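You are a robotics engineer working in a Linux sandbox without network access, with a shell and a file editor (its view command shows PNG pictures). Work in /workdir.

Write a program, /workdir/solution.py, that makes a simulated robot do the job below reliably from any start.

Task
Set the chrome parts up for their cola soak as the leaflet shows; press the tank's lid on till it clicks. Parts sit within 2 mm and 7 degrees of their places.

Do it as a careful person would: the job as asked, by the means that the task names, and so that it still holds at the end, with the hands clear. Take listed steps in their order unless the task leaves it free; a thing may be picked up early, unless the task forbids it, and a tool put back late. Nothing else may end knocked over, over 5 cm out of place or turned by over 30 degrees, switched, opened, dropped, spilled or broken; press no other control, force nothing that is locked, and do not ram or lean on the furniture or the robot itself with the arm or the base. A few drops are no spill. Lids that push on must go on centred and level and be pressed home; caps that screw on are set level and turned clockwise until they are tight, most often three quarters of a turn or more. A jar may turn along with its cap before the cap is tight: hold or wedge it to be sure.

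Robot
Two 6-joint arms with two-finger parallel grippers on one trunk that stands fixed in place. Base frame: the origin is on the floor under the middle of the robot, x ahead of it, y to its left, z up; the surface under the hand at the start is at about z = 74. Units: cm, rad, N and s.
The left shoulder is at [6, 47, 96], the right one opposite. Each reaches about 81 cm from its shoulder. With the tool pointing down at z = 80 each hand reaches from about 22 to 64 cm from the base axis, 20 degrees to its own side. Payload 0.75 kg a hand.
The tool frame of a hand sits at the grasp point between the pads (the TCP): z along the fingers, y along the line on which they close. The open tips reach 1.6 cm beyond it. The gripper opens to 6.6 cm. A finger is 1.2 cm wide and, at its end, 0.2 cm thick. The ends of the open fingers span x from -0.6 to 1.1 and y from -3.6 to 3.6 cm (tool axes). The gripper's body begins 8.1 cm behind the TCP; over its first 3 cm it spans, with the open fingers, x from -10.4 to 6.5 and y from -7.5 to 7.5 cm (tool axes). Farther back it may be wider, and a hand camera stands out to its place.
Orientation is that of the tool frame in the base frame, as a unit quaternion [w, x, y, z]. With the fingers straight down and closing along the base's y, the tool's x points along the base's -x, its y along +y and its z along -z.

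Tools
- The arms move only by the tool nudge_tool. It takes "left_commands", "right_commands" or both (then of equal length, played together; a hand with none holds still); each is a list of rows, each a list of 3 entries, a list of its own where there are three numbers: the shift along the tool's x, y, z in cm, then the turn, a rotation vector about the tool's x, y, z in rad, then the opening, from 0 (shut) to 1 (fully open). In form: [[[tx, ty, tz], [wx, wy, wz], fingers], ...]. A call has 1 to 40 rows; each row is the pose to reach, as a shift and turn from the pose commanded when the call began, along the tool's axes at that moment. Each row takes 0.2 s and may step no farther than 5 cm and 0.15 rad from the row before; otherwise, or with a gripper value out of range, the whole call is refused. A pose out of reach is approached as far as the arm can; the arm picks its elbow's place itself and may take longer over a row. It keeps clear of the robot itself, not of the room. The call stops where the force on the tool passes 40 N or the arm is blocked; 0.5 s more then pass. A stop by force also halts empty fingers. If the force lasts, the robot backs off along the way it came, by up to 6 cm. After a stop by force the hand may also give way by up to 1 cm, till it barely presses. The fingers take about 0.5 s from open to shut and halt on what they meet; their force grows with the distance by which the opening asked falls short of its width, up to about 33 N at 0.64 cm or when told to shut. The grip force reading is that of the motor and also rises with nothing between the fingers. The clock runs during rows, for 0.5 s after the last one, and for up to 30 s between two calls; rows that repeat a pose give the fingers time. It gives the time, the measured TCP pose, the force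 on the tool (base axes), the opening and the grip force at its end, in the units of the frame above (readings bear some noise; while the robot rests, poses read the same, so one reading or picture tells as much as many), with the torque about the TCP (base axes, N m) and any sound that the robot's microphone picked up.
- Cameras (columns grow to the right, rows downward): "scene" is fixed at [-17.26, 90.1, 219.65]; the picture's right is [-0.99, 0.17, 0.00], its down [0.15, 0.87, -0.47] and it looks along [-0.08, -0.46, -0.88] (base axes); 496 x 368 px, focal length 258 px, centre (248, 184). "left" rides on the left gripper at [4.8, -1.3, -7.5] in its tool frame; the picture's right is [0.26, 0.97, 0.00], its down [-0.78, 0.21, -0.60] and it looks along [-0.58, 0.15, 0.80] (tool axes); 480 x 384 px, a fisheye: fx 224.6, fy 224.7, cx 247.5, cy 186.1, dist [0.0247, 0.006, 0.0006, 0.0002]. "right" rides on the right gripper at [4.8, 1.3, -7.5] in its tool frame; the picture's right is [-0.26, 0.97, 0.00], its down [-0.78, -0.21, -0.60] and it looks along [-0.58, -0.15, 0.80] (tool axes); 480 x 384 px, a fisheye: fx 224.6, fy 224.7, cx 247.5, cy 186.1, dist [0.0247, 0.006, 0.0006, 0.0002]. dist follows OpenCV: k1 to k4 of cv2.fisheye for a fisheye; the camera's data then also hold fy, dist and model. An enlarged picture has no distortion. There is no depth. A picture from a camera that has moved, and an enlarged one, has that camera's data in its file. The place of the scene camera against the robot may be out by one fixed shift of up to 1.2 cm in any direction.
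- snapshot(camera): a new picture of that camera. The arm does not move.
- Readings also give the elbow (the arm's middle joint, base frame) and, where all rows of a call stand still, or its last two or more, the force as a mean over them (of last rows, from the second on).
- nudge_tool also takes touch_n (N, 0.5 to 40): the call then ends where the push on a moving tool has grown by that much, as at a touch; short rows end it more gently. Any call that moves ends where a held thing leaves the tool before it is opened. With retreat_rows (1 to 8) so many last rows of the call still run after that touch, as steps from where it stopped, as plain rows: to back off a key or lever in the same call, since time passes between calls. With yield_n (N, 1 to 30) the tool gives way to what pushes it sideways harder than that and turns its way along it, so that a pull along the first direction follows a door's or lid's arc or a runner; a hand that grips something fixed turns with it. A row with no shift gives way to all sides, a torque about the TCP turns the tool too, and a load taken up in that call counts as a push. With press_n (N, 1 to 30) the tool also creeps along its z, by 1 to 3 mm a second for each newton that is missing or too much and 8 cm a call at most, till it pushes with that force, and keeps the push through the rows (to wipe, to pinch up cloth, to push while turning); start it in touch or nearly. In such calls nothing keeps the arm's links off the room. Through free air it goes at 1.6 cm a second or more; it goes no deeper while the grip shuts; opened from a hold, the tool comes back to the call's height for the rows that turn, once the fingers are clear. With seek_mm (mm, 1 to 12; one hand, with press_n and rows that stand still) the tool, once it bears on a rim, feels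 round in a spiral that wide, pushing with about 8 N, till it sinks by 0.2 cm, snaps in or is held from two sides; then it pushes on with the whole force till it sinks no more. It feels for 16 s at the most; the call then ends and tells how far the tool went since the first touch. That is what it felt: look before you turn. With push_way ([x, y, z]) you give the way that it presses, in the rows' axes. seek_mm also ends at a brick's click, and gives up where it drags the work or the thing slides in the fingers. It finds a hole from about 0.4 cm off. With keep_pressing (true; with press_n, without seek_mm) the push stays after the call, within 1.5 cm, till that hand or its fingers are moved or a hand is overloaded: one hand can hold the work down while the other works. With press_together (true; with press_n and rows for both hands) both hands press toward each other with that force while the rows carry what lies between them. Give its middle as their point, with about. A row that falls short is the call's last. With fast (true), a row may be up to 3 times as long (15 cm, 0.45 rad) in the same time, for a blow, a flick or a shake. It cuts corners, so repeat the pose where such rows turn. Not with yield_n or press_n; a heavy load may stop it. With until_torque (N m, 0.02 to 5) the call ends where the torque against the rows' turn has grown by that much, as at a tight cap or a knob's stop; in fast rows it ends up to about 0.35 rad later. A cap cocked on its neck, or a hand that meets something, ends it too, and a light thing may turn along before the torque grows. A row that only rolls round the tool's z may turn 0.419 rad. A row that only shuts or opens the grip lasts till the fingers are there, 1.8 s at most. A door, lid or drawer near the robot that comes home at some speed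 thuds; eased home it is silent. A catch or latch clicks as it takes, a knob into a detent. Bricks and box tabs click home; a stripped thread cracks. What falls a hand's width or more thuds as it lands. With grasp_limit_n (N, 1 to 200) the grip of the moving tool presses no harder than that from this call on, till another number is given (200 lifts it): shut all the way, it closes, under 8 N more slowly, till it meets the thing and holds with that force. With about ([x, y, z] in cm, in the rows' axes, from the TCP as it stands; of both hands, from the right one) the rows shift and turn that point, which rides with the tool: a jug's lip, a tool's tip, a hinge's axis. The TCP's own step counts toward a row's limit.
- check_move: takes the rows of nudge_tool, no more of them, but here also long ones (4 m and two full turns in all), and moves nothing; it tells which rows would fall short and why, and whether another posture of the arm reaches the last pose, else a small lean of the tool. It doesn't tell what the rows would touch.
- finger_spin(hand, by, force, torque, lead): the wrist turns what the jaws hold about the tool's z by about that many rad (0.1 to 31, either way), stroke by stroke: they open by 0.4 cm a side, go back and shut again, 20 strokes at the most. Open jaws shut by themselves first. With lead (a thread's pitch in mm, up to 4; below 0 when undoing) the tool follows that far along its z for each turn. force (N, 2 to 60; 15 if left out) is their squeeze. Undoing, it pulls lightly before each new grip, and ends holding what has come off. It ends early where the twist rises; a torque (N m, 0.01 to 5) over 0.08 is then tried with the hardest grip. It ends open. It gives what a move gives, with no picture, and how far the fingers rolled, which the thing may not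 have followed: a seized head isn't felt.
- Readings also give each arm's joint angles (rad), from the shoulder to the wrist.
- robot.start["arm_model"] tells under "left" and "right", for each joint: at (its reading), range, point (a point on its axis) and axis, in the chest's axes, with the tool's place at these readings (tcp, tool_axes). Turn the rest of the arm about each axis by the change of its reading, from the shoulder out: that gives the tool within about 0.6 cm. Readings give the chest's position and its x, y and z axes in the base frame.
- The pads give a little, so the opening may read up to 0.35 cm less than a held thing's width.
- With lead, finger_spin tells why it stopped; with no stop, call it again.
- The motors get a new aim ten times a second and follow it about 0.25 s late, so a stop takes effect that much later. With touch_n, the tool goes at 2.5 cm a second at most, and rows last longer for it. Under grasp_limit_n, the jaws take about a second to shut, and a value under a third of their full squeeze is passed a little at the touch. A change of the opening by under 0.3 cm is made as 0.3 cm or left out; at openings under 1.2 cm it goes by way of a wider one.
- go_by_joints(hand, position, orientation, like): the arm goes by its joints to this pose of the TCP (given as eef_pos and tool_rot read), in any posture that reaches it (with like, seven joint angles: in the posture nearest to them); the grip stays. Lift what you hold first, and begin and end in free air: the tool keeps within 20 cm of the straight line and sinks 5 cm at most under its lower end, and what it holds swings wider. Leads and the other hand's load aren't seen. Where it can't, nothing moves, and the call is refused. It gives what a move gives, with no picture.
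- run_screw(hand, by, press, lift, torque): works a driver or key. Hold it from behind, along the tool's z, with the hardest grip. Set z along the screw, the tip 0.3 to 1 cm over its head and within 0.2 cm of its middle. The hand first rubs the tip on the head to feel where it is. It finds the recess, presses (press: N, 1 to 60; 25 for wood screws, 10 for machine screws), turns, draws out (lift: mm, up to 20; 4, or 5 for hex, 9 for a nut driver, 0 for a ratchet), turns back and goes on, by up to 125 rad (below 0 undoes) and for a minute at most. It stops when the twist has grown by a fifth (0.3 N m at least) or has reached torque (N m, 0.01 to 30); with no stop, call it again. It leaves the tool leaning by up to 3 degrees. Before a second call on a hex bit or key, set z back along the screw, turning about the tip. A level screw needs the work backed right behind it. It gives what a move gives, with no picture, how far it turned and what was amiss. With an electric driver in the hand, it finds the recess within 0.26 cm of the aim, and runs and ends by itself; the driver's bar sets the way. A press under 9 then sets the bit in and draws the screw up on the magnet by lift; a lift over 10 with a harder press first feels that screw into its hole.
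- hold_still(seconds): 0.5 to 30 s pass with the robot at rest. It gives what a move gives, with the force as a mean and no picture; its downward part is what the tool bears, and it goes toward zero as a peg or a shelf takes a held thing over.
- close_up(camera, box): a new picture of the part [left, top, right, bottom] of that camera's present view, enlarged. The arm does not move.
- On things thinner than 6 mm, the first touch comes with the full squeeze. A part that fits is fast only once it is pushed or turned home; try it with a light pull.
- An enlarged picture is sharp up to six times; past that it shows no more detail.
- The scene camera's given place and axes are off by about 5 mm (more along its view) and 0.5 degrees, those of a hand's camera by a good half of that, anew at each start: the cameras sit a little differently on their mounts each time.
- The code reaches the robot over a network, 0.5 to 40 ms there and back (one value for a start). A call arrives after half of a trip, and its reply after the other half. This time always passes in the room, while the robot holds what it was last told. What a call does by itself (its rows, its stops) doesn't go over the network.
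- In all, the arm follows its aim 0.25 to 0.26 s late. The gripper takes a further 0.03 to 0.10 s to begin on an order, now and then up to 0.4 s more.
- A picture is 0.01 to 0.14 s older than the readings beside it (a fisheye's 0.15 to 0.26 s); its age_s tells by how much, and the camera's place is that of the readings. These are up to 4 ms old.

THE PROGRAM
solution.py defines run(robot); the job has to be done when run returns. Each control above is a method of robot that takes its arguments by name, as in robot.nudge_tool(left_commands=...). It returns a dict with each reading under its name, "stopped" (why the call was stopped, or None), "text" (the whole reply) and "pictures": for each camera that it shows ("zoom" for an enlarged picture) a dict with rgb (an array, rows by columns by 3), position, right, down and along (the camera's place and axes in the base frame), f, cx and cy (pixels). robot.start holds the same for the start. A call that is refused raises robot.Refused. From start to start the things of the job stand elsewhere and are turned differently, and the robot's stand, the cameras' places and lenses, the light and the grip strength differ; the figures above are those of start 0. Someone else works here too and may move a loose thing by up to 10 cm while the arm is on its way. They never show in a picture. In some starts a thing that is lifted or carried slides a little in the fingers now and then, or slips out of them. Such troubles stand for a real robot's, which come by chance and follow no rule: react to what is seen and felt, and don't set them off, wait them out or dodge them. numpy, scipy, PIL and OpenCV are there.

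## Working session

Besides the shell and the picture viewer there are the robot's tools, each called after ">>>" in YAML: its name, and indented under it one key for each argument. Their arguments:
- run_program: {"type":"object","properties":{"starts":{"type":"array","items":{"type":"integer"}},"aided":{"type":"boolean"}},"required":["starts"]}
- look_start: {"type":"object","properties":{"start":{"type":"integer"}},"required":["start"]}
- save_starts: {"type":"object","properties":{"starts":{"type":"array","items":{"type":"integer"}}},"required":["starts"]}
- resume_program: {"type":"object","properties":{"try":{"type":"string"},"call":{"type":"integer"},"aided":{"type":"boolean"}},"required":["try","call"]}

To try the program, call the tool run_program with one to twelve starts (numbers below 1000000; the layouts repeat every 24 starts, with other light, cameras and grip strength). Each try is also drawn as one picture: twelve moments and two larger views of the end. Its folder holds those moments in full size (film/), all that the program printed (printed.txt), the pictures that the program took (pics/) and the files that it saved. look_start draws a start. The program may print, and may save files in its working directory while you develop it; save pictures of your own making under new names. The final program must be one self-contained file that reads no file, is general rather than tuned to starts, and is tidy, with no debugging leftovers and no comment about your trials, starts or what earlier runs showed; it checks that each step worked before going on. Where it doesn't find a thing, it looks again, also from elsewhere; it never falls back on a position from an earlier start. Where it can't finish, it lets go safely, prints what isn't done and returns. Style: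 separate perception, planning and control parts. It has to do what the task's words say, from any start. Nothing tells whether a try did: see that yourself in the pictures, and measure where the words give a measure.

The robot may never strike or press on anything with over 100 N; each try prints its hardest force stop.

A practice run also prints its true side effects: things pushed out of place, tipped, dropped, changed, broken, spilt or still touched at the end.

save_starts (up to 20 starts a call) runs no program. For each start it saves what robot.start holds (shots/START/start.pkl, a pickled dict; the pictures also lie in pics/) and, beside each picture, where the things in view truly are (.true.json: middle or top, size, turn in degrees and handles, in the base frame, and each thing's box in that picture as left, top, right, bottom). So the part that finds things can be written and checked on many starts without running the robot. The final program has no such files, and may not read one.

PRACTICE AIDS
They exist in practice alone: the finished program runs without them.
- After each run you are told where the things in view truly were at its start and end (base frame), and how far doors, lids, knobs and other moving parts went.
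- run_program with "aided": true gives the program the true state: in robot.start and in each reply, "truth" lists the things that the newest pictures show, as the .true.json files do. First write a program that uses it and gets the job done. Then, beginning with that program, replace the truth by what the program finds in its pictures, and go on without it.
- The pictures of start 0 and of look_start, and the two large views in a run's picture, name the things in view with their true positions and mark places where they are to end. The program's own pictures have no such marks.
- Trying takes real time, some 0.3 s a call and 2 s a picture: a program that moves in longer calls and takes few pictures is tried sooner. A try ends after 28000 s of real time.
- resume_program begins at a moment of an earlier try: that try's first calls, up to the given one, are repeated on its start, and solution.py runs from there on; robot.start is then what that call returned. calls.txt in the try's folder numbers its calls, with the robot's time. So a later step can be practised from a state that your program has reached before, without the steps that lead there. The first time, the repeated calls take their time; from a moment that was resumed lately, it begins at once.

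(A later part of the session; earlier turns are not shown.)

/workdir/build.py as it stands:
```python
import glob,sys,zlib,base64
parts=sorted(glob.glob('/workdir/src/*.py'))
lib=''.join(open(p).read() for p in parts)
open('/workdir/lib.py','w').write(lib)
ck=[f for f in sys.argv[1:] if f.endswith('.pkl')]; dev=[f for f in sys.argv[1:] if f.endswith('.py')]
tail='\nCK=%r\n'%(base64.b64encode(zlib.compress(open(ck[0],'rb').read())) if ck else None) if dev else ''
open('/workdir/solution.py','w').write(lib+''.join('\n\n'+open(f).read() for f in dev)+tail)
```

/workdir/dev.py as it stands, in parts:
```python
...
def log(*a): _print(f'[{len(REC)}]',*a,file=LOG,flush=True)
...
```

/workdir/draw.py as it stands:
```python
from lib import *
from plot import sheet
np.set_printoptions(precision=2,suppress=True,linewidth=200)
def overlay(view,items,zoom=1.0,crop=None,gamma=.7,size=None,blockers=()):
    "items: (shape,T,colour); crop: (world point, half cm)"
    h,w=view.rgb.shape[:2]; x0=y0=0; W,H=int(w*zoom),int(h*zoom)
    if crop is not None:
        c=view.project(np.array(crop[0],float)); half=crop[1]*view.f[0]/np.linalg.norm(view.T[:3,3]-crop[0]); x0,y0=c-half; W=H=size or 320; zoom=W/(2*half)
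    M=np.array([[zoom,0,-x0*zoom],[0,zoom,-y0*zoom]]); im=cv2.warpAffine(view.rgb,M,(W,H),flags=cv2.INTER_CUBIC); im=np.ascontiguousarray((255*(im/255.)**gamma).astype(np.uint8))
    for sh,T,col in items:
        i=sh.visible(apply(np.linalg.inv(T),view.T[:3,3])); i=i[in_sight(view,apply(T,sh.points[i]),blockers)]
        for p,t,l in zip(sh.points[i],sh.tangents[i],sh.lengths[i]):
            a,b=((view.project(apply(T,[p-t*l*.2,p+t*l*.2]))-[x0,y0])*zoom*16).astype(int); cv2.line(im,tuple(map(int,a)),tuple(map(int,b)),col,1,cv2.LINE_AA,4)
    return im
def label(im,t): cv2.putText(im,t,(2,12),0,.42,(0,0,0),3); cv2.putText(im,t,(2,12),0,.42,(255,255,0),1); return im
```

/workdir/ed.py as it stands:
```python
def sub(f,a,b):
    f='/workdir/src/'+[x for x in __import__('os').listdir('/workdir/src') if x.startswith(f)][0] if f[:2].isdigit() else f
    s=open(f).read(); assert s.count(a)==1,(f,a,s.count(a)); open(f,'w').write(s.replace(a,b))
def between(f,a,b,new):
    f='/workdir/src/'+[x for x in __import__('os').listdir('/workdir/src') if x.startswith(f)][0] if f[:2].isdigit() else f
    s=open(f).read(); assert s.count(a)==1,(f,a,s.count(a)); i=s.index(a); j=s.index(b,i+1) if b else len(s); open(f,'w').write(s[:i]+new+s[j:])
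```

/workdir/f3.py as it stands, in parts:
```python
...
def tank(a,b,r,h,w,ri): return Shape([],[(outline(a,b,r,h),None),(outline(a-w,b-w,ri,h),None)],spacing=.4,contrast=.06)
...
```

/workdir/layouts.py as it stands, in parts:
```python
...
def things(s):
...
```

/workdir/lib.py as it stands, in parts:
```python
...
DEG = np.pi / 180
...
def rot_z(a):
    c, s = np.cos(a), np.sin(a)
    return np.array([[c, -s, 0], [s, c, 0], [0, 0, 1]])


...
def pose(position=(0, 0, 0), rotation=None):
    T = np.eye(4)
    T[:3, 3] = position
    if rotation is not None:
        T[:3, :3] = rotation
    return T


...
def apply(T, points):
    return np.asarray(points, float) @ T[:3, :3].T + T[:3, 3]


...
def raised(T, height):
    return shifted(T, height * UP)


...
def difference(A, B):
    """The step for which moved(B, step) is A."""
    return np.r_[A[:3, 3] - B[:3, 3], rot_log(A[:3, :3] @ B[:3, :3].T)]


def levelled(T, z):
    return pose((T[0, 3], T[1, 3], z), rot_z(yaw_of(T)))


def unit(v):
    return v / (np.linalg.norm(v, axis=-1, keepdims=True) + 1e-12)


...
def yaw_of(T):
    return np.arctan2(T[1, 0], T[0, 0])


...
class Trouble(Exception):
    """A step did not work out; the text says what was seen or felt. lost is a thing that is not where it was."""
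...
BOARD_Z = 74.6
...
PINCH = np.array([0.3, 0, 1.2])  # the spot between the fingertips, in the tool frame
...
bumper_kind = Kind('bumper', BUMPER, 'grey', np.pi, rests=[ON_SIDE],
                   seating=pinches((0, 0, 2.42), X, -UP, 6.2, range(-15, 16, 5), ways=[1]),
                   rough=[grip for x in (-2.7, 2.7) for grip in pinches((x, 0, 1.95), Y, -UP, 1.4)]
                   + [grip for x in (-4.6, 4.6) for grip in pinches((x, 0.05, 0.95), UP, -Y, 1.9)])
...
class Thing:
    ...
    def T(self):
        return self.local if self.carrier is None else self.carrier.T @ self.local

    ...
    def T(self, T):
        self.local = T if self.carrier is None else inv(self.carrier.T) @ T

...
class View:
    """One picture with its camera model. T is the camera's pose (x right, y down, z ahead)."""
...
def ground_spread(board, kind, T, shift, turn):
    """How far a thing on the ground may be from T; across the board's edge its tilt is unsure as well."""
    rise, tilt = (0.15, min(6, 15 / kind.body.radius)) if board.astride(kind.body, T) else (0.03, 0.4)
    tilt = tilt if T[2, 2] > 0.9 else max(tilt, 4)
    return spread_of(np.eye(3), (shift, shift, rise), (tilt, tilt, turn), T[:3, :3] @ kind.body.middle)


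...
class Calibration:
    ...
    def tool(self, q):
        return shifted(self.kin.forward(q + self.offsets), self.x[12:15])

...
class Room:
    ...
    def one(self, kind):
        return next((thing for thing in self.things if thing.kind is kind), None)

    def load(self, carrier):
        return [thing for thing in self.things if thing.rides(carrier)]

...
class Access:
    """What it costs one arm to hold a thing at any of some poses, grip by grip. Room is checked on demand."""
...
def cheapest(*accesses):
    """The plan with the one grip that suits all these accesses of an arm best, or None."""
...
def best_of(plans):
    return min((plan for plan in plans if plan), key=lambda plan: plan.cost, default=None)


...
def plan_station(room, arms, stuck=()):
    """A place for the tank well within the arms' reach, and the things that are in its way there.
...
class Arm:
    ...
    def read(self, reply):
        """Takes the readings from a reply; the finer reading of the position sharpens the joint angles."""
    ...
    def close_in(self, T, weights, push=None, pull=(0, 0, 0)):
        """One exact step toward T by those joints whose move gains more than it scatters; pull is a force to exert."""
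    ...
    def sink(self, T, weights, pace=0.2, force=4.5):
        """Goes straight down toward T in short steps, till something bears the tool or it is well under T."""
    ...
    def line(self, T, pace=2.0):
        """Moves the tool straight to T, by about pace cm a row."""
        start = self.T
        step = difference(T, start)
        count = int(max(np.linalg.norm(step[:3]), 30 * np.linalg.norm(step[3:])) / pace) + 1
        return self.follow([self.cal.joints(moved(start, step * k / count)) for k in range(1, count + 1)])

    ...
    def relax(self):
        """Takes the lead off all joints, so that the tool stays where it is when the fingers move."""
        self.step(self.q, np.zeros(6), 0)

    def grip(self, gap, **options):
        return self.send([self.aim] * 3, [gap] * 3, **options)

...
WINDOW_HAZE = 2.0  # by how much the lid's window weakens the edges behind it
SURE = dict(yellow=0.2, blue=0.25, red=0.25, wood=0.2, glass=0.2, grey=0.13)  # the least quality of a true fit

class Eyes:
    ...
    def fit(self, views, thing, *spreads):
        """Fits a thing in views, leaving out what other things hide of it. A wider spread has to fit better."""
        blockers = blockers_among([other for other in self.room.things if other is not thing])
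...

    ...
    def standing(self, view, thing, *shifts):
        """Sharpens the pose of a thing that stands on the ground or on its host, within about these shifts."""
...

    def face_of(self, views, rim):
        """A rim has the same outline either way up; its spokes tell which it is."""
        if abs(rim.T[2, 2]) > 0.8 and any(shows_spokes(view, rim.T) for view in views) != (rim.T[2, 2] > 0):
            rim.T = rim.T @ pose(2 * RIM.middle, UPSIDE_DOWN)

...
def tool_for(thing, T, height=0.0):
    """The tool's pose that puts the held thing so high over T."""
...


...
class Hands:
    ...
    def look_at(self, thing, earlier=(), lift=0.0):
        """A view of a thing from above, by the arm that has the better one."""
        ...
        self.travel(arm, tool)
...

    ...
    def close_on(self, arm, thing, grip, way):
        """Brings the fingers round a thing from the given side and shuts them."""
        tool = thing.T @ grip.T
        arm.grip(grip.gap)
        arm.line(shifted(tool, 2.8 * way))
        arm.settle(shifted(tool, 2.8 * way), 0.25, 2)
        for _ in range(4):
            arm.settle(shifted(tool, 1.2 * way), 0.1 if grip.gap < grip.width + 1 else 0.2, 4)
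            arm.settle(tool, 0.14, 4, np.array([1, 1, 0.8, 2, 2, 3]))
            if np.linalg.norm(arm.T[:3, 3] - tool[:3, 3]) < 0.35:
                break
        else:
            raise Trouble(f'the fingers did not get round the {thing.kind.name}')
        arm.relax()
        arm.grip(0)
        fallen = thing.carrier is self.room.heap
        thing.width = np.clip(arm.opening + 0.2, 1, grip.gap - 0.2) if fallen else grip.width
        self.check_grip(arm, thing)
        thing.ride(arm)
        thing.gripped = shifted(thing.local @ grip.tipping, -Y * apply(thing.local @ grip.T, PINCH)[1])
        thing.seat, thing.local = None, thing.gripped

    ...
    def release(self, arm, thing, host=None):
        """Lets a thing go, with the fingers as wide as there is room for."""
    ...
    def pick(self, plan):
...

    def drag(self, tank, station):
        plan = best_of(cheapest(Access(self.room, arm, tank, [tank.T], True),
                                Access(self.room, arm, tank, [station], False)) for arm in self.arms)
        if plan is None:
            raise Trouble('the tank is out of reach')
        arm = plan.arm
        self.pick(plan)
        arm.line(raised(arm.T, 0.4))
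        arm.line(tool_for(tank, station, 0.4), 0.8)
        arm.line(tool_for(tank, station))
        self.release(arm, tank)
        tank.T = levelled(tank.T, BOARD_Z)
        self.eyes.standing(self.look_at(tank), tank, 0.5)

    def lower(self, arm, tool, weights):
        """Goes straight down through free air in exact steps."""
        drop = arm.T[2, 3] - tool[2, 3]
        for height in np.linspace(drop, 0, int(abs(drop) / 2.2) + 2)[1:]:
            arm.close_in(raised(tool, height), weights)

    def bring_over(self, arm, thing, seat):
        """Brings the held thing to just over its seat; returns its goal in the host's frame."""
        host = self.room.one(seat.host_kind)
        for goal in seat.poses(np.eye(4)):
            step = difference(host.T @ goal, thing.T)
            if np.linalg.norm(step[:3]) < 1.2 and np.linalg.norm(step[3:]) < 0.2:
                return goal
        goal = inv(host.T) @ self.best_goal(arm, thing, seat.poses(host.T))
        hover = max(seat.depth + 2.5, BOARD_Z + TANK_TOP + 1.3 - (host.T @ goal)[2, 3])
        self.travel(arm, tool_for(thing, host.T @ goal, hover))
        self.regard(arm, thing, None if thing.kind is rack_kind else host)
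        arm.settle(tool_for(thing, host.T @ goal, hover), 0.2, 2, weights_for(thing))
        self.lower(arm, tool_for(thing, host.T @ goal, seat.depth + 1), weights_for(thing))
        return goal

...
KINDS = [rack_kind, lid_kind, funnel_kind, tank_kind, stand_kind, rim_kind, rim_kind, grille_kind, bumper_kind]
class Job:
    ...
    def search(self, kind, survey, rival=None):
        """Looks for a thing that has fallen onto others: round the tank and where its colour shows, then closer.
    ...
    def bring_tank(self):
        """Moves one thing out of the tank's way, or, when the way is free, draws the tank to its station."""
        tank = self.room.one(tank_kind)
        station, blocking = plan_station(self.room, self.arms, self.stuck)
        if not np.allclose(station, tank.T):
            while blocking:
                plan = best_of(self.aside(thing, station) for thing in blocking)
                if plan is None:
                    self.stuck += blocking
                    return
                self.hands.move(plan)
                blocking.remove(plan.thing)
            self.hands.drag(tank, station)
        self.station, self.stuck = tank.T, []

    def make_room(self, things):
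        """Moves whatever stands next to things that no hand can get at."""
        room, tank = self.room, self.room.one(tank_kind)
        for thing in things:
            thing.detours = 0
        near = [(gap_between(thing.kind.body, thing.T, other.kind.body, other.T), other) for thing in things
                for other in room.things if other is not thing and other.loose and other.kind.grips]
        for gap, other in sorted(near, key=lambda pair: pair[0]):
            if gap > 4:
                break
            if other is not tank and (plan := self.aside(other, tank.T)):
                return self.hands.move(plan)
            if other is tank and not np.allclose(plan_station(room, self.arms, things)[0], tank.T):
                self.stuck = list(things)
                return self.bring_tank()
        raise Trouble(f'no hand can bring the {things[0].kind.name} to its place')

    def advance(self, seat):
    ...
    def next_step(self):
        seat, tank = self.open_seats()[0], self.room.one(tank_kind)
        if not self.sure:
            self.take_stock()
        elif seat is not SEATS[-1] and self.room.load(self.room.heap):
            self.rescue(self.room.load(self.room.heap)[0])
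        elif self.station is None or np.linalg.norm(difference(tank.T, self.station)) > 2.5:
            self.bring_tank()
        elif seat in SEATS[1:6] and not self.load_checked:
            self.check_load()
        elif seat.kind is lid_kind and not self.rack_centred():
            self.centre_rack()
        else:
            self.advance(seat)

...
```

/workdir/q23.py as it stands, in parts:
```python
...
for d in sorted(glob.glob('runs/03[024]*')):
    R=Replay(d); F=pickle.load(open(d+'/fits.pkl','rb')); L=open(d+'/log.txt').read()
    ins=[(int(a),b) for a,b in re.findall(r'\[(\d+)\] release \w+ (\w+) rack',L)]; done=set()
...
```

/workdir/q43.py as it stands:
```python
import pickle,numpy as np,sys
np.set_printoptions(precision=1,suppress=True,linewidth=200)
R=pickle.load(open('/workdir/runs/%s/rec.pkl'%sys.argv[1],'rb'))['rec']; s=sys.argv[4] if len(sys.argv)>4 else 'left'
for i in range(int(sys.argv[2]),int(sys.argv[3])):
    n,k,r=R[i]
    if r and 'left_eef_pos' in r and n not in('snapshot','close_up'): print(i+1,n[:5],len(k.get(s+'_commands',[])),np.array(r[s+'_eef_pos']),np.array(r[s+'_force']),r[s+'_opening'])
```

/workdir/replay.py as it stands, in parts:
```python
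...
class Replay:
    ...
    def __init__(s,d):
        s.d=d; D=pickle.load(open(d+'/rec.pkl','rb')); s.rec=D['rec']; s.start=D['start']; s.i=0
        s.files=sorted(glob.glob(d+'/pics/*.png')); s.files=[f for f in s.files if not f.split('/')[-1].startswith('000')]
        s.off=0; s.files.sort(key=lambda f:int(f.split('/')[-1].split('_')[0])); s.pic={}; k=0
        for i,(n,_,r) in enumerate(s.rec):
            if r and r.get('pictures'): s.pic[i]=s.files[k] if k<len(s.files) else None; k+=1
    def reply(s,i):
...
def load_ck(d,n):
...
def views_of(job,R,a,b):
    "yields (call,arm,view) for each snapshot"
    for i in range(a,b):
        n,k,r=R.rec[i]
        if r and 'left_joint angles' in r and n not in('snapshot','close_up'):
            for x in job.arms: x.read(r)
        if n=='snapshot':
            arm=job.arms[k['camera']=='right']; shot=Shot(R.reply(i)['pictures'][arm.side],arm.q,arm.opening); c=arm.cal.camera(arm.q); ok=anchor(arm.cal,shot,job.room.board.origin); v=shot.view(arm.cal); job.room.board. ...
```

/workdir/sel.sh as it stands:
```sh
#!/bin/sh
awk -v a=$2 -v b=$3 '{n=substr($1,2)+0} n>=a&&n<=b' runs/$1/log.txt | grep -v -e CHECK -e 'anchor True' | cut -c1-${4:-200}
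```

```bash
cd /workdir && cat > q46.py <<'EOF'
# crops of logged fits: q46.py RUN:call ...
import sys,re,cv2,numpy as np,pickle
ims=[]
from replay import *
for a in sys.argv[1:]:
    d,n=a.split(':'); d='runs/'+d; R=Replay(d); F=[f for f in pickle.load(open(d+'/fits.pkl','rb')) if f['n']==int(n)]
    f=F[-1]; i=max(k for k in R.pic if k<f['n'] and (R.rec[k][0]=='close_up')==f['zoom']); pic=list(R.reply(i)['pictures'].values())[0]; v=View(pic,f['cam'])
    kind=[k for k in KINDS if k.name==f['name'].replace(' held','')][0]
    im=overlay(v,[(kind.shape,f['T'],(255,0,255)),(kind.shape,f['guess'],(0,255,255))],crop=(apply(f['T'],kind.body.middle),kind.body.radius+2.5),size=400); label(im,a[4:]+' '+f['name']+' %.2f'%f['q']); ims.append(im)
ims+=[0*ims[0]]*(-len(ims)%3); cv2.imwrite('v/a.jpg',np.vstack([np.hstack(ims[i:i+3]) for i in range(0,len(ims),3)])[...,::-1])
EOF
for r in 106 108 109 110 114 116; do echo $r; grep -B2 TROUBLE runs/040_start$r/log.txt | grep -v "^--" | cut -c1-130| head -12; done
```

```text
106
[112] fit funnel q0.03 seen 37 (0.7 0.5 0.0 mm; -0.0 -0.1 0.0 deg)
[112] fit funnel q0.06 seen 37 (3.2 -3.9 -0.0 mm; 0.0 0.1 -0.0 deg)
[112] TROUBLE Trouble('the funnel does not show where it should be')
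108
[417] STOP go_by_joints stopped (right hand): the held thing left the tool; the commanded pose is now the measured one
[420] sunk 0.22 -1.2 -0.6 5.8 | -9.5 7.0 3.9 | -9.5 7.0 3.5 | -9.7 7.2 2.3 p2.6 F5 | -9.4 7.3 2.2 p0.6 F11
[420] TROUBLE Trouble('the fingers stand at 0.7 cm and do not hold the bumper')
109
[628] fit lid q0.16 seen 103 (5.9 3.1 -0.2 mm; -0.1 -0.1 0.4 deg)
[628] fit lid q0.34 seen 101 (17.2 10.5 -0.2 mm; -0.0 -0.2 0.5 deg)
[628] TROUBLE Trouble('the lid is not quite where it was')
[689] fit lid q0.35 seen 103 (0.1 0.7 -0.2 mm; -0.0 -0.2 -0.0 deg)
[689] fit lid q0.38 seen 103 (-0.1 11.9 -0.2 mm; 0.0 -0.2 -0.0 deg)
[689] TROUBLE Trouble('the lid is not quite where it was')
[761] settle 1 0.17 (1.5 0.2 1.3 mm; 0.0 1.2 -0.3 deg)
[762] settle 1 1.08 (3.8 1.3 12.5 mm; 1.0 -0.9 0.5 deg)
[762] TROUBLE Trouble('the fingers did not get round the lid')
[841] settle 4 0.39 (2.0 -3.2 1.1 mm; 0.0 2.0 0.1 deg)
[842] settle 1 1.07 (4.7 -1.2 11.9 mm; 2.1 -0.1 0.2 deg)
[842] TROUBLE Trouble('the fingers did not get round the lid')
110
[432] fit bumper q0.01 seen 49 (-1.3 -0.8 -0.0 mm; 0.0 0.0 0.1 deg)
[432] fit bumper q0.02 seen 49 (6.3 -2.7 0.0 mm; 0.0 0.0 -3.6 deg)
[432] TROUBLE Trouble('the bumper does not show where it should be')
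114
[232] settle 1 0.12 (-0.8 0.8 -0.7 mm; 0.5 0.7 -0.0 deg)
[234] settle 2 0.07 (-0.2 -0.2 -0.7 mm; 0.3 0.6 -0.3 deg)
[236] TROUBLE Trouble('the fingers stand at 0.0 cm and do not hold the rim')
[538] STOP go_by_joints stopped (left hand): the held thing left the tool; the commanded pose is now the measured one
[542] sunk 0.69 0.8 -1.1 8.3 | 1.7 -2.3 8.1 | 1.1 -2.0 7.4 p2.6 F8 | -7.8 -11.0 6.2 p0.6 F-0 | -7.3 -10.1 9.5 | -8.2 -10.0 7.6 p2.
[542] TROUBLE Trouble('the fingers stand at 0.7 cm and do not hold the bumper')
116
[79] settle 1 0.07 (-0.3 -0.3 -0.7 mm; 0.4 0.4 -0.2 deg)
[83] STOP nudge_tool stopped in row 5 (left hand): the held thing left the tool; the commanded pose is now the measured one
[83] TROUBLE Trouble('the left arm was stopped on its way: stopped in row 5 (left hand): the held thing left the tool; the command
[358] fit rim q0.00 seen 23 (-0.0 0.0 -0.0 mm; -0.0 -0.0 -0.0 deg)
[358] fit rim q0.00 seen 23 (2.0 -0.1 -0.0 mm; 0.0 0.0 0.0 deg)
[358] TROUBLE Trouble('the rim does not show where it should be')
```

```bash
cd /workdir && ./sel.sh 040_start108 380 500 220 | grep -v -E "fit (rim|grille|rack|tank)" | cut -c1-200 | head -34; echo; ./sel.sh 040_start114 500 640 260 | grep -v -E "fit (rim|grille|rack|tank)|settle" | head -24; echo; for f in runs/0{35,36,39,40}*/log.txt; do grep -A12 "release .* tank$" $f | grep -v "rack tank" | grep -m1 -A12 -E "release (left|right) tank" | grep -m1 "fit tank" | awk '{printf "%s %s %s %s; ",$4,$7,$8,$13}'; done
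```

```text
[383] height rim 0.02 (0.2 -0.1 0.1 mm; 0.5 -0.2 0.0 deg)
[383] height rim 0.03 (0.2 -0.1 0.2 mm; -0.3 -0.2 0.0 deg)
[383] height grille 0.02 (0.5 -0.2 0.1 mm; -0.2 0.7 -0.2 deg)
[383] STATE ack(0.08 -0.02 0.57 0/0) rim(-4.69 0.01 0.40 0/1) rim(4.72 0.02 0.42 -0/0) lle(0.03 3.65 0.41 -0/1)
[383] pick right bumper 2.6 tilt 5
[387] anchor False (0.0 0.0 0.0 mm; 0.0 0.0 0.0 deg)
[388] fit bumper q0.35 seen 48 (-0.6 -0.6 -0.0 mm; -0.0 0.1 -0.2 deg)
[388] fit bumper q0.35 seen 48 (-0.6 -0.6 -0.0 mm; -0.0 0.1 -0.2 deg)
[390] settle 0 0.18 (-0.1 -1.7 -1.5 mm; -0.4 0.2 -0.2 deg)
[392] settle 2 0.01 (0.0 -0.1 -0.0 mm; -0.1 0.3 0.0 deg)
[394] settle 2 0.13 (-0.1 1.0 1.0 mm; -0.2 0.6 0.0 deg)
[396] insert right bumper bumper 
[402] fit bumper held q0.39 seen 36 (0.1 -0.0 -1.0 mm; -0.1 0.2 -0.0 deg)
[402] fit bumper held q0.40 seen 35 (0.0 -0.1 -1.6 mm; -0.2 0.1 -0.1 deg)
[402] fit bumper held q0.40 seen 35 (0.0 -0.1 -1.6 mm; -0.2 0.2 -0.1 deg)
[404] settle 1 0.07 (0.4 0.2 -1.0 mm; -0.2 -0.1 -0.3 deg)
[408] settle 1 0.09 (-0.5 -0.3 -1.2 mm; -0.4 0.4 0.1 deg)
[411] fit bumper held q0.67 seen 35 (0.1 -0.0 -0.2 mm; -0.0 -0.7 -0.1 deg)
[411] fit bumper held q0.67 seen 35 (0.0 -0.0 -0.2 mm; -0.0 -0.7 -0.1 deg)
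[411] fit bumper held q0.67 seen 35 (0.0 -0.0 -0.3 mm; 0.0 -0.9 -0.1 deg)
[415] settle 4 0.10 (-0.7 -0.4 1.0 mm; -0.3 -0.4 -0.0 deg)
[417] STOP go_by_joints stopped (right hand): the held thing left the tool; the commanded pose is now the measured one
[420] sunk 0.22 -1.2 -0.6 5.8 | -9.5 7.0 3.9 | -9.5 7.0 3.5 | -9.7 7.2 2.3 p2.6 F5 | -9.4 7.3 2.2 p0.6 F11
[420] TROUBLE Trouble('the fingers stand at 0.7 cm and do not hold the bumper')
[420] put_away right bumper
[425] take_stock
[444] anchor False (0.0 0.0 0.0 mm; 0.0 0.0 0.0 deg)
[470] SEARCH bumper
[492] FALLEN bumper 0.257 [41.36 -1.45 76.72] x [-0.21  0.98 -0.  ] z [-0.07 -0.01  1.  ] [] centre [44.79 -0.6  77.7 ]

[500] insert left bumper bumper 
[507] fit bumper held q0.41 seen 37 (1.5 0.1 -1.5 mm; 0.3 -1.0 0.2 deg)
[507] fit bumper held q0.44 seen 36 (1.3 -0.0 -2.4 mm; 0.1 -1.1 0.3 deg)
[507] fit bumper held q0.44 seen 35 (1.2 -0.1 -2.7 mm; -0.1 -1.6 0.3 deg)
[515] fit bumper held q0.59 seen 36 (0.2 0.2 -0.0 mm; 0.4 -0.5 0.2 deg)
[515] fit bumper held q0.60 seen 36 (0.2 0.3 -0.0 mm; 0.4 -0.6 0.2 deg)
[515] fit bumper held q0.60 seen 35 (0.1 0.2 -0.2 mm; 0.3 -0.7 0.2 deg)
[522] sunk 0.82 -0.5 -0.1 8.6 | -0.2 -0.1 8.3 | -0.0 -0.4 8.2 p2.6 F6
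[525] fit bumper held q0.58 seen 36 (-0.6 0.2 0.2 mm; 0.3 1.1 0.1 deg)
[525] fit bumper held q0.58 seen 36 (-0.6 0.2 0.2 mm; 0.4 1.1 0.1 deg)
[525] fit bumper held q0.57 seen 36 (-0.6 0.2 0.5 mm; 0.4 1.4 0.1 deg)
[525] height bumper 0.89 (-0.0 -0.7 8.4 mm; -0.4 0.7 -0.1 deg)
[530] fit bumper held q0.59 seen 35 (0.1 0.2 -0.0 mm; 0.4 -0.1 0.2 deg)
[530] fit bumper held q0.60 seen 35 (0.1 0.2 0.0 mm; 0.4 -0.0 0.2 deg)
[530] fit bumper held q0.60 seen 35 (0.1 0.2 -0.0 mm; 0.3 -0.1 0.2 deg)
[538] STOP go_by_joints stopped (left hand): the held thing left the tool; the commanded pose is now the measured one
[542] sunk 0.69 0.8 -1.1 8.3 | 1.7 -2.3 8.1 | 1.1 -2.0 7.4 p2.6 F8 | -7.8 -11.0 6.2 p0.6 F-0 | -7.3 -10.1 9.5 | -8.2 -10.0 7.6 p2.6 F2 | -8.2 -10.0 7.3 p0.6 F4 | -8.0 -10.0 6.9 p3.2 F5
[542] TROUBLE Trouble('the fingers stand at 0.7 cm and do not hold the bumper')
[542] put_away left bumper
[547] take_stock
[597] fit bumper q0.18 seen 48 (-0.1 0.8 -0.0 mm; -0.0 0.0 -0.3 deg)
[597] SEARCH bumper
[619] FALLEN bumper 0.274 [42.99  3.46 76.74] x [ 0.07  1.   -0.  ] z [-0.22  0.02  0.98] [] centre [46.55  3.29 77.7 ]
[637] FALLEN bumper 0.301 [42.84  3.49 76.8 ] x [ 0.07  1.   -0.  ] z [0.05 0.   1.  ] [] centre [46.55  3.29 77.7 ]

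q0.80 (0.7 0.3 0.3; q0.62 (1.4 1.8 1.4; q0.79 (0.8 0.7 1.1; q0.69 (0.9 1.5 1.1; q0.65 (0.5 -0.2 -1.0; q0.69 (1.8 -2.0 -1.1; q0.22 (5.1 -3.6 3.2; q0.85 (0.9 0.9 0.9; q0.75 (0.5 -0.5 -0.5; q0.72 (1.5 -2.3 -1.3; q0.63 (1.1 0.3 0.8; q0.83 (0.8 0.2 0.8; q0.65 (2.5 -1.8 -1.5; q0.66 (1.0 -0.7 -1.0; q0.66 (1.2 0.3 1.0; q0.76 (0.3 -1.1 -0.2; q0.65 (0.1 0.2 0.5; q0.82 (-1.1 -0.8 0.0; q0.66 (1.2 -0.8 -0.7; q0.68 (1.6 1.1 1.1; q0.80 (1.4 1.3 0.9; q0.72 (1.7 2.0 1.7; q0.69 (1.6 -0.7 -1.4; q0.76 (2.1 -1.5 -1.2; q0.75 (2.8 -1.3 -1.9; q0.57 (0.6 0.2 0.5; q0.74 (0.4 0.3 0.0; q0.22 (1.9 -5.1 2.1; q0.31 (9.7 9.4 5.4; q0.68 (-0.1 0.2 0.4; q0.64 (1.4 -1.6 -0.9; q0.26 (8.1 -7.9 0.2; 
```

```bash
cd /workdir && cat > q47.py <<'EOF'
import sys,re,glob
for d in sorted(glob.glob('runs/03[569]*')+glob.glob('runs/04*')):
    L=open(d+'/log.txt').read().split('\n')
    for i,l in enumerate(L):
        if '] insert' in l and 'bumper' in l:
            pre=[x for x in L[:i] if 'settle' in x][-1]; pk=[x for x in L[:i] if '] pick' in x][-1].split()
            j=next((j for j in range(i,len(L)) if 'release' in L[j] or 'TROUBLE' in L[j]),len(L)-1); seg=L[i:j+1]
            held=[x for x in seg if 'bumper held' in x][:3]
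            if not held or any('DROP' in x for x in seg): continue
            g=lambda x:re.search(r'\((.*) mm',x)[1]
            print(d[5:8],d[14:],pk[2][0],'tilt',pk[-1],'settled',g(pre).split()[2],'held',g(held[1]),'sunk',*[x.split()[2] for x in seg if 'sunk' in x],'LOST' if 'TROUBLE' in seg[-1] else '')
EOF
python3 q47.py; for d in runs/035* runs/040_start11[347]; do n=$(grep -m1 -E "release (left|right) tank" $d/log.txt); [ -n "$n" ] && { k=$(echo $n | sed 's/\[\([0-9]*\)\].*/\1/'); q=$(grep -A8 -m1 -E "release (left|right) tank" $d/log.txt | grep -m1 "fit tank" | awk '{print $4}'); echo $d $q; case $q in q0.[23]*) python3 q43.py ${d#runs/} $((k-4)) $k $(echo $n | awk '{print $3}');; esac; }; done
```

```text
035 24 l tilt 5 settled 0.6 held -0.8 -0.4 1.6 sunk 0.03 
035 33 l tilt 0 settled 0.1 held -0.8 0.2 0.9 sunk -0.01 
035 34 l tilt 0 settled 0.2 held -1.0 -0.4 -0.6 sunk -0.00 
035 35 l tilt 5 settled 0.1 held -0.1 -0.0 1.1 sunk 0.14 
035 36 l tilt 5 settled 0.7 held -0.6 -0.3 1.5 sunk 0.09 
035 37 r tilt 0 settled 0.2 held -0.2 -0.4 0.5 sunk 0.02 
035 38 l tilt 5 settled 0.2 held 0.6 -0.3 -3.8 sunk 0.03 
035 39 l tilt 5 settled -0.9 held 0.0 0.1 1.2 sunk -0.01 
036 40 r tilt 7 settled -0.5 held 0.4 -0.2 0.3 sunk 0.03 
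036 41 l tilt 3 settled 0.6 held -0.6 0.1 0.3 sunk -0.01 
036 42 l tilt 8 settled 0.1 held -0.3 -0.1 -2.2 sunk 0.05 
036 43 l tilt 6 settled -0.1 held 0.8 0.0 0.6 sunk 0.08 
036 46 l tilt 0 settled -0.0 held -0.4 -0.1 0.2 sunk -0.01 
036 47 r tilt 1 settled -1.3 held 0.6 -0.1 0.1 sunk 0.66 -0.02 
039 102 l tilt 5 settled 0.8 held -0.6 0.0 -0.9 sunk 0.03 
039 104 r tilt 2 settled 1.0 held -1.9 -0.6 0.1 sunk 0.11 
039 105 l tilt 0 settled -1.0 held -0.7 0.1 0.4 sunk 0.05 
040 106 l tilt 0 settled 1.4 held -0.6 -0.5 0.2 sunk 0.06 
040 107 l tilt 0 settled -0.4 held -0.2 -0.1 0.4 sunk 0.65 0.06 
040 108 r tilt 5 settled 1.0 held 0.0 -0.1 -1.6 sunk 0.22 LOST
040 108 r tilt 0 settled -0.0 held -0.4 -0.2 0.5 sunk 0.56 0.64 0.80 0.02 
040 109 r tilt 5 settled -0.6 held -2.7 -0.2 -1.2 sunk -0.02 
040 110 r tilt 0 settled 1.1 held -0.1 -0.4 0.9 sunk -0.03 
040 111 l tilt 5 settled 1.3 held 0.7 0.1 -0.6 sunk 0.52 -0.05 
040 112 r tilt 7 settled 0.1 held 0.8 -0.4 0.1 sunk 0.03 
040 114 l tilt 9 settled -0.2 held 1.3 -0.0 -2.4 sunk 0.82 0.69 LOST
040 114 l tilt 0 settled -0.3 held -1.0 0.1 -0.4 sunk -0.03 
040 115 l tilt 7 settled -0.6 held -0.7 -0.1 1.4 sunk 0.10 
040 116 l tilt 5 settled -0.7 held -0.2 0.1 -0.9 sunk 0.02 
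040 117 l tilt 0 settled -0.0 held -0.8 0.1 -1.7 sunk 0.05 
runs/035_start24 q0.80
runs/035_start33 q0.62
runs/035_start34 q0.79
runs/035_start35 q0.69
runs/035_start36 q0.65
runs/035_start37 q0.69
runs/035_start38 q0.22
255 nudge 3 [ 51.8 -10.   80.2] [-0.4 -0.3  0.4] 0.38
256 nudge 2 [ 51.8 -10.1  80.3] [ 0.9  1.6 -3.9] 0.38
257 nudge 21 [40.2 -3.5 80.3] [ 7.2  1.9 -3.6] 0.61
258 nudge 3 [40.  -3.3 80.2] [-2.5 -9.3  5.3] 0.61
runs/035_start39 q0.85
runs/040_start113 q0.22
82 nudge 3 [51.7 -9.4 80.3] [0.9 1.5 0.3] 0.4
83 nudge 2 [51.5 -9.5 80.4] [ 0.3  1.9 -3.7] 0.4
84 nudge 20 [45.3  0.3 80.3] [-0.3 -7.1  1.3] 0.61
85 nudge 3 [45.   0.7 80.3] [ -3.9 -11.3   5.9] 0.58
runs/040_start114 q0.31
148 nudge 3 [51.8 11.9 80.1] [1.8 0.5 0.1] 0.39
149 nudge 2 [51.7 11.9 80.2] [ 7.6 -5.  -2.4] 0.39
150 nudge 18 [40.5  7.9 80.3] [ 6.8 -2.3 -5.4] 0.62
151 nudge 2 [40.4  8.  80.1] [ 5.4 -1.6 -4.1] 0.6
runs/040_start117 q0.26
147 nudge 3 [51.7 -9.6 80.3] [-3.5 -2.2  0.6] 0.4
148 nudge 2 [51.7 -9.7 80.3] [ 5.   4.5 -2.4] 0.36
149 nudge 24 [39.4  1.3 80.4] [-0.3 -2.6  1.1] 0.6
150 nudge 2 [39.3  1.4 80.3] [-2.4 -7.   3.3] 0.6
```

```bash
cd /workdir && ./sel.sh 040_start109 600 1250 330 | grep -E "STOCK|fit lid|pick|TROUBLE" | sed 's/STOCK.*\(lid([^)]*)\).*/STOCK \1/' | cut -c1-110 | head -40; python3 q46.py 040_start109:628 040_start109:689 040_start106:112 040_start110:432 040_start117:316 040_start116:358; cat runs/03[569]*/log.txt runs/040_start1{06,07,08,09,10,11,12,15,16}/log.txt | grep "fit tank" | awk '{print $4}' | sort | uniq -c | head -30 | tr '\n' ' '
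```

```text
[624] pick right lid 0.2 tilt 13
[628] fit lid q0.16 seen 103 (5.9 3.1 -0.2 mm; -0.1 -0.1 0.4 deg)
[628] fit lid q0.34 seen 101 (17.2 10.5 -0.2 mm; -0.0 -0.2 0.5 deg)
[628] TROUBLE Trouble('the lid is not quite where it was')
[674] STOCK lid(62.0 -26.5 76.0 90/0)
[685] pick right lid 0.3 tilt 13
[689] fit lid q0.35 seen 103 (0.1 0.7 -0.2 mm; -0.0 -0.2 -0.0 deg)
[689] fit lid q0.38 seen 103 (-0.1 11.9 -0.2 mm; 0.0 -0.2 -0.0 deg)
[689] TROUBLE Trouble('the lid is not quite where it was')
[735] STOCK lid(62.0 -25.3 76.0 90/0)
[746] pick right lid 0.3 tilt 20
[750] fit lid q0.39 seen 99 (0.0 0.8 -0.2 mm; -0.0 -0.2 0.0 deg)
[750] fit lid q0.40 seen 99 (-0.0 3.0 -0.2 mm; -0.0 -0.2 0.0 deg)
[762] TROUBLE Trouble('the fingers did not get round the lid')
[813] STOCK lid(62.0 -25.2 76.0 91/0)
[824] pick right lid 0.3 tilt 20
[828] fit lid q0.40 seen 99 (0.0 2.4 -0.2 mm; -0.0 -0.2 0.0 deg)
[828] fit lid q0.40 seen 99 (0.0 2.4 -0.2 mm; -0.0 -0.2 0.0 deg)
[842] TROUBLE Trouble('the fingers did not get round the lid')
[893] STOCK lid(62.0 -25.0 76.0 -89/0)
[904] pick right lid 0.3 tilt 20
[908] fit lid q0.40 seen 98 (-0.3 0.4 -0.2 mm; -0.0 -0.2 -0.0 deg)
[908] fit lid q0.40 seen 98 (-0.3 0.4 -0.2 mm; -0.1 -0.2 -0.0 deg)
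[924] TROUBLE Trouble('the fingers did not get round the lid')
[975] STOCK lid(62.0 -24.9 76.0 91/0)
[986] pick right lid 0.3 tilt 20
[990] fit lid q0.40 seen 98 (-0.1 0.3 -0.2 mm; 0.0 -0.2 -0.0 deg)
[990] fit lid q0.40 seen 98 (-0.1 0.3 -0.2 mm; 0.0 -0.2 -0.0 deg)
[1008] TROUBLE Trouble('the fingers did not get round the lid')
[1059] STOCK lid(62.0 -24.9 76.0 -89/0)
[1070] pick right lid 0.3 tilt 20
[1074] fit lid q0.38 seen 98 (0.3 -0.3 -0.2 mm; -0.0 -0.2 0.0 deg)
[1074] fit lid q0.49 seen 99 (0.1 23.2 -0.3 mm; -0.0 -0.1 0.0 deg)
[1074] TROUBLE Trouble('the lid is not quite where it was')
[1120] STOCK lid(62.0 -22.6 76.0 91/0)
[1131] pick right lid 0.3 tilt 20
[1135] fit lid q0.51 seen 99 (0.0 -0.0 -0.3 mm; 0.0 -0.1 -0.0 deg)
[1135] fit lid q0.71 seen 99 (-0.1 11.4 -0.3 mm; 0.1 -0.1 -0.0 deg)
[1135] TROUBLE Trouble('the lid is not quite where it was')
[1181] STOCK lid(62.0 -21.5 76.0 91/0)
      1 q0.16       1 q0.22       1 q0.43       4 q0.45       2 q0.46       2 q0.47       6 q0.48       3 q0.49       5 q0.50       4 q0.51      10 q0.52      10 q0.53      11 q0.54      16 q0.55      12 q0.56      32 q0.57      21 q0.58      17 q0.59      30 q0.60      16 q0.61      19 q0.62      19 q0.63      16 q0.64      18 q0.65      10 q0.66      18 q0.67      22 q0.68      19 q0.69       7 q0.70      11 q0.71 
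```

View /workdir/v/a.jpg

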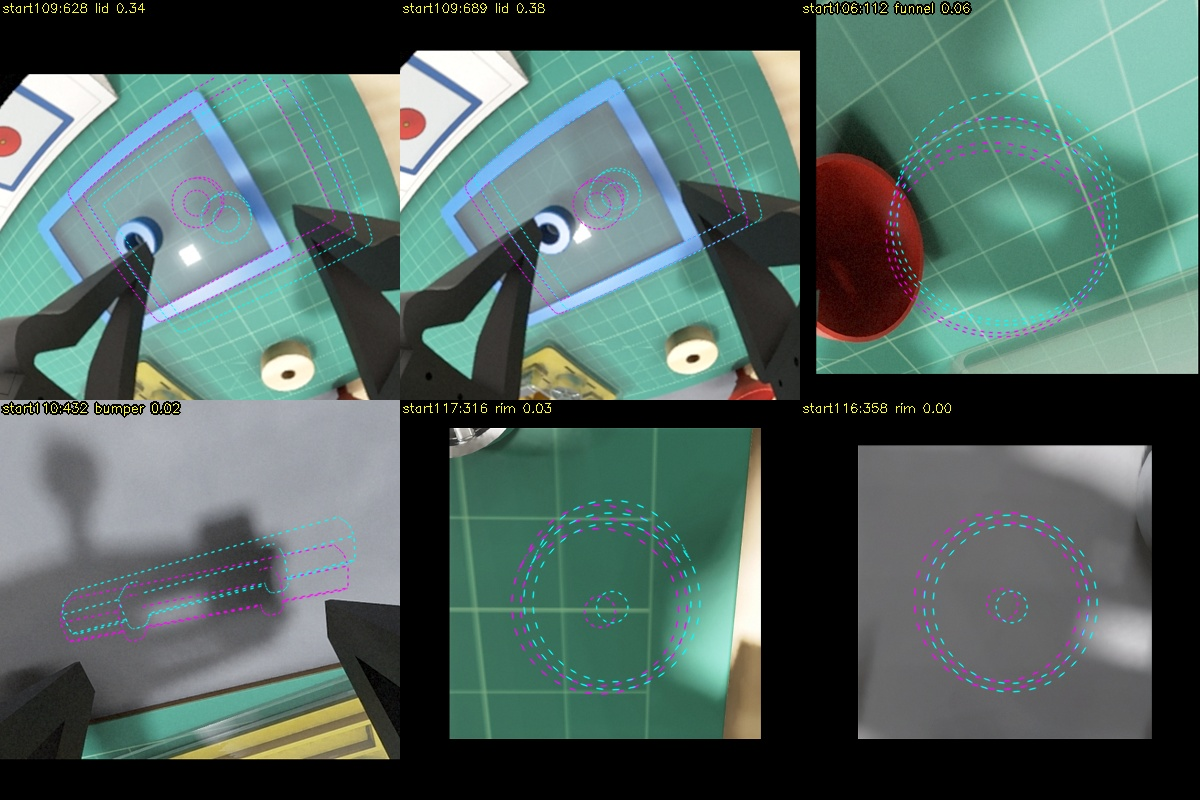

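```bash
cd /workdir && cat > q48.py <<'EOF'
import sys,re,glob,collections,numpy as np
D=collections.defaultdict(dict)
for d in sorted(glob.glob('runs/03[5689]*')+glob.glob('runs/04*')):
    ctx=''
    for l in open(d+'/log.txt'):
        w=l.split()
        if len(w)>1 and w[1] in('pick','insert','close_lid','release','take_stock','check_load','hand_over','put_away'): ctx=w[1]
        m=re.match(r'\[(\d+)\] fit (\w+( held)?) q([\d.]+)',l)
        if m: k=(d[5:8]+'_'+d[14:],m[1]); e=D[m[2],ctx]; e[k]=max(e.get(k,0),float(m[4]))
for k in sorted(D):
    v=sorted(D[k].items(),key=lambda x:x[1]); q=[x[1] for x in v]
    if len(q)>3: print(*k,len(q),'med %.2f'%np.median(q),'low',*['%.2f'%x for x in q[:12]])
EOF
python3 q48.py
```

```text
bumper check_load 88 med 0.41 low 0.20 0.20 0.21 0.21 0.21 0.21 0.21 0.21 0.21 0.22 0.22 0.29
bumper pick 69 med 0.44 low 0.02 0.19 0.25 0.26 0.27 0.27 0.28 0.29 0.29 0.30 0.30 0.31
bumper release 29 med 0.42 low 0.18 0.20 0.21 0.23 0.26 0.27 0.28 0.29 0.30 0.30 0.31 0.34
bumper take_stock 44 med 0.49 low 0.18 0.20 0.21 0.21 0.21 0.21 0.27 0.27 0.39 0.40 0.40 0.40
bumper held insert 107 med 0.56 low 0.35 0.37 0.38 0.39 0.40 0.40 0.40 0.40 0.40 0.40 0.42 0.42
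bumper held pick 42 med 0.45 low 0.25 0.27 0.31 0.32 0.32 0.35 0.35 0.35 0.36 0.36 0.39 0.39
funnel pick 38 med 0.76 low 0.03 0.06 0.52 0.53 0.59 0.62 0.63 0.68 0.69 0.70 0.71 0.71
funnel release 33 med 0.74 low 0.49 0.51 0.55 0.60 0.62 0.63 0.64 0.66 0.71 0.71 0.72 0.72
funnel held insert 87 med 0.76 low 0.60 0.61 0.61 0.61 0.62 0.63 0.65 0.65 0.65 0.65 0.66 0.66
funnel held pick 4 med 0.74 low 0.60 0.72 0.77 0.78
grille check_load 137 med 0.42 low 0.13 0.28 0.29 0.30 0.30 0.30 0.30 0.30 0.31 0.31 0.31 0.31
grille pick 66 med 0.60 low 0.16 0.37 0.38 0.39 0.39 0.41 0.42 0.44 0.46 0.48 0.48 0.48
grille release 35 med 0.61 low 0.29 0.37 0.38 0.43 0.44 0.44 0.46 0.50 0.51 0.52 0.53 0.54
grille take_stock 35 med 0.58 low 0.14 0.16 0.17 0.30 0.40 0.42 0.45 0.47 0.52 0.52 0.54 0.56
grille held insert 98 med 0.65 low 0.42 0.43 0.48 0.49 0.49 0.50 0.51 0.51 0.51 0.51 0.51 0.51
grille held pick 32 med 0.59 low 0.33 0.35 0.37 0.40 0.43 0.45 0.46 0.46 0.53 0.54 0.54 0.55
lid insert 87 med 0.61 low 0.47 0.48 0.50 0.50 0.53 0.53 0.54 0.54 0.54 0.54 0.54 0.55
lid pick 44 med 0.65 low 0.23 0.34 0.38 0.40 0.40 0.40 0.40 0.49 0.50 0.56 0.56 0.57
lid release 64 med 0.60 low 0.44 0.49 0.49 0.50 0.50 0.50 0.51 0.51 0.51 0.52 0.52 0.53
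lid held close_lid 108 med 0.61 low 0.51 0.52 0.52 0.52 0.52 0.53 0.53 0.54 0.54 0.54 0.54 0.55
rack check_load 263 med 0.53 low 0.33 0.35 0.36 0.37 0.37 0.38 0.38 0.38 0.38 0.38 0.38 0.38
rack close_lid 72 med 0.43 low 0.29 0.32 0.35 0.36 0.36 0.37 0.38 0.38 0.38 0.38 0.38 0.39
rack insert 385 med 0.56 low 0.32 0.35 0.41 0.41 0.41 0.41 0.42 0.42 0.42 0.42 0.42 0.42
rack pick 89 med 0.62 low 0.07 0.46 0.46 0.47 0.47 0.48 0.49 0.50 0.52 0.52 0.54 0.55
rack release 16 med 0.67 low 0.49 0.59 0.59 0.61 0.62 0.66 0.66 0.67 0.67 0.68 0.69 0.69
rack held insert 178 med 0.60 low 0.21 0.22 0.43 0.45 0.45 0.46 0.46 0.48 0.48 0.49 0.49 0.49
rack held pick 12 med 0.57 low 0.44 0.50 0.51 0.52 0.53 0.55 0.59 0.65 0.66 0.68 0.68 0.70
rim check_load 214 med 0.62 low 0.40 0.41 0.43 0.46 0.47 0.47 0.48 0.48 0.48 0.48 0.48 0.48
rim pick 111 med 0.69 low 0.00 0.00 0.00 0.03 0.03 0.42 0.44 0.47 0.47 0.48 0.50 0.57
rim release 43 med 0.70 low 0.45 0.46 0.48 0.49 0.49 0.50 0.50 0.53 0.53 0.54 0.56 0.62
rim take_stock 73 med 0.73 low 0.27 0.42 0.47 0.49 0.49 0.54 0.54 0.56 0.57 0.57 0.58 0.59
rim held insert 180 med 0.72 low 0.56 0.59 0.59 0.60 0.61 0.61 0.61 0.63 0.63 0.64 0.64 0.64
rim held pick 38 med 0.69 low 0.43 0.45 0.50 0.52 0.53 0.53 0.54 0.55 0.59 0.62 0.63 0.63
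tank check_load 263 med 0.63 low 0.45 0.47 0.48 0.48 0.49 0.49 0.49 0.50 0.51 0.51 0.52 0.52
tank insert 142 med 0.57 low 0.16 0.16 0.20 0.28 0.30 0.31 0.34 0.39 0.43 0.45 0.45 0.45
tank pick 33 med 0.81 low 0.60 0.67 0.68 0.69 0.69 0.77 0.77 0.78 0.79 0.79 0.80 0.80
tank release 33 med 0.69 low 0.22 0.22 0.26 0.31 0.57 0.62 0.63 0.64 0.65 0.65 0.65 0.66
```

```bash
cd /workdir && grep -n "def unit" -A3 src/10*.py && cat > e3.py <<'EOF'
from ed import *
sub('75','SURE = dict(yellow=0.2, blue=0.25, red=0.25, wood=0.2, glass=0.2, grey=0.13)','SURE = dict(yellow=0.2, blue=0.33, red=0.28, wood=0.2, glass=0.33, grey=0.13)')
sub('75','''    def face_of(self''','''    def dragged(self, view, thing, pivot):
        """Finds a thing that may have swung round the spot by which it was dragged."""
        start, fits = thing.T, []
        for angle in range(-36, 37, 4):
            thing.T = pose(pivot, rot_z(angle * DEG)) @ pose(-pivot) @ start
            fits.append(self.fit([view], thing, ground_spread(self.room.board, thing.kind, thing.T, 0.3, 2)))
        thing.T = max(fits, key=lambda fit: fit.quality).T
        self.standing(view, thing, 0.25)

    def face_of(self''')
between('80','    def drag(self, tank, station):','    def bring_over','''    def drag(self, tank, station):
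        """Draws the tank by its wall, at a spot that leads: gripped far to one side, it twists in the fingers."""
        way = unit((station - tank.T)[:3, 3]) @ tank.T[:3, :3]
        levers = np.array([np.cross(apply(grip.T, PINCH), way)[2:] for grip in tank.kind.grips])
        plan = best_of(cheapest(Access(self.room, arm, tank, [tank.T], True, extra=(levers / 6) ** 4),
                                Access(self.room, arm, tank, [station], False)) for arm in self.arms)
        if plan is None:
            raise Trouble('the tank is out of reach')
        arm = plan.arm
        self.pick(plan)
        arm.line(raised(arm.T, 0.4))
        arm.line(tool_for(tank, station, 0.4), 0.8)
        arm.line(tool_for(tank, station))
        pivot = apply(arm.T, PINCH)
        self.release(arm, tank)
        tank.T = levelled(tank.T, BOARD_Z)
        self.eyes.dragged(self.look_at(tank), tank, pivot)

    def lower(self, arm, tool, weights):
        """Goes straight down through free air in exact steps."""
        drop = arm.T[2, 3] - tool[2, 3]
        for height in np.linspace(drop, 0, int(abs(drop) / 2.2) + 2)[1:]:
            arm.close_in(raised(tool, height), weights)
            if arm.borne and arm.T[2, 3] > tool[2, 3] + height + 0.9:
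                raise Trouble(f'something is in the way under the {arm.side} hand')

''')
sub('80',"""did not get round the {thing.kind.name}')
        arm.relax()""","""did not get round the {thing.kind.name}', thing)
        if grip in bumper_kind.seating:  # its overriders are low, so the fingertips are set right down beside them
            arm.sink(raised(tool, -0.1), np.array([1, 1, 1, 2, 2, 3]), 0.12, 3)
        arm.relax()""")
sub('80',"is not quite where it was')","is not quite where it was', thing)")
sub('90',"self.station, self.stuck = tank.T, []","self.station, self.stuck = station, []")
sub('90',"np.linalg.norm(difference(tank.T, self.station)) > 2.5","np.linalg.norm(difference(tank.T, self.station) * [1, 1, 0, 0, 0, 10]) > 2.5")
sub('90','''        raise Trouble(f'no hand can bring the {things[0].kind.name} to its place')
''','''        if np.allclose(plan_station(room, self.arms)[0], tank.T):
            raise Trouble(f'no hand can bring the {things[0].kind.name} to its place')
        self.bring_tank()
''')
EOF
python3 e3.py && python3 build.py && cat > q49.py <<'EOF'
from replay import *
for d,ck,a,b in (('runs/040_start113',68,86,96),('runs/040_start117',137,151,161)):
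    job,R=load_ck(d,ck); tank=job.room.one(tank_kind); F=[f for f in pickle.load(open(d+'/fits.pkl','rb')) if f['n']==b][0]
    for n,arm,v in views_of(job,R,ck,a-1): pass
    pivot=apply(job.arms[1].T,PINCH)
    for n,arm,v in views_of(job,R,a-1,b): pass
    tank.T=F['guess']; t=time.time(); job.eyes.enlarged=lambda v,t:v; job.eyes.dragged(v,tank,pivot); print(tank.T[:3,3],yaw_of(tank.T)/DEG,tank.quality,time.time()-t,'guess',F['guess'][:3,3],yaw_of(F['guess'])/DEG)
EOF
python3 q49.py; grep -m1 -A3 STOCK <(tail -n +200 runs/040_start117/log.txt) | head -1 | grep -o "ank([^)]*)"
```

```text
87:def unit(v):
88-    return v / (np.linalg.norm(v, axis=-1, keepdims=True) + 1e-12)
89-
90-
[52.14  4.44 74.56] -103.8490155596037 0.6809604221643425 1.6979615688323975 guess [51.45  5.55 74.6 ] -94.48044904631746Traceback (most recent call last):
  File "/workdir/q49.py", line 3, in <module>
    job,R=load_ck(d,ck); tank=job.room.one(tank_kind); F=[f for f in pickle.load(open(d+'/fits.pkl','rb')) if f['n']==b][0]
          ~~~~~~~^^^^^^
  File "/workdir/replay.py", line 41, in load_ck
    _,_,job=U(open(f'{d}/ck{n}.pkl','rb')).load(); R.i=n; return job,R
              ~~~~^^^^^^^^^^^^^^^^^^^^^^^
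FileNotFoundError: [Errno 2] No such file or directory: 'runs/040_start117/ck137.pkl'
```

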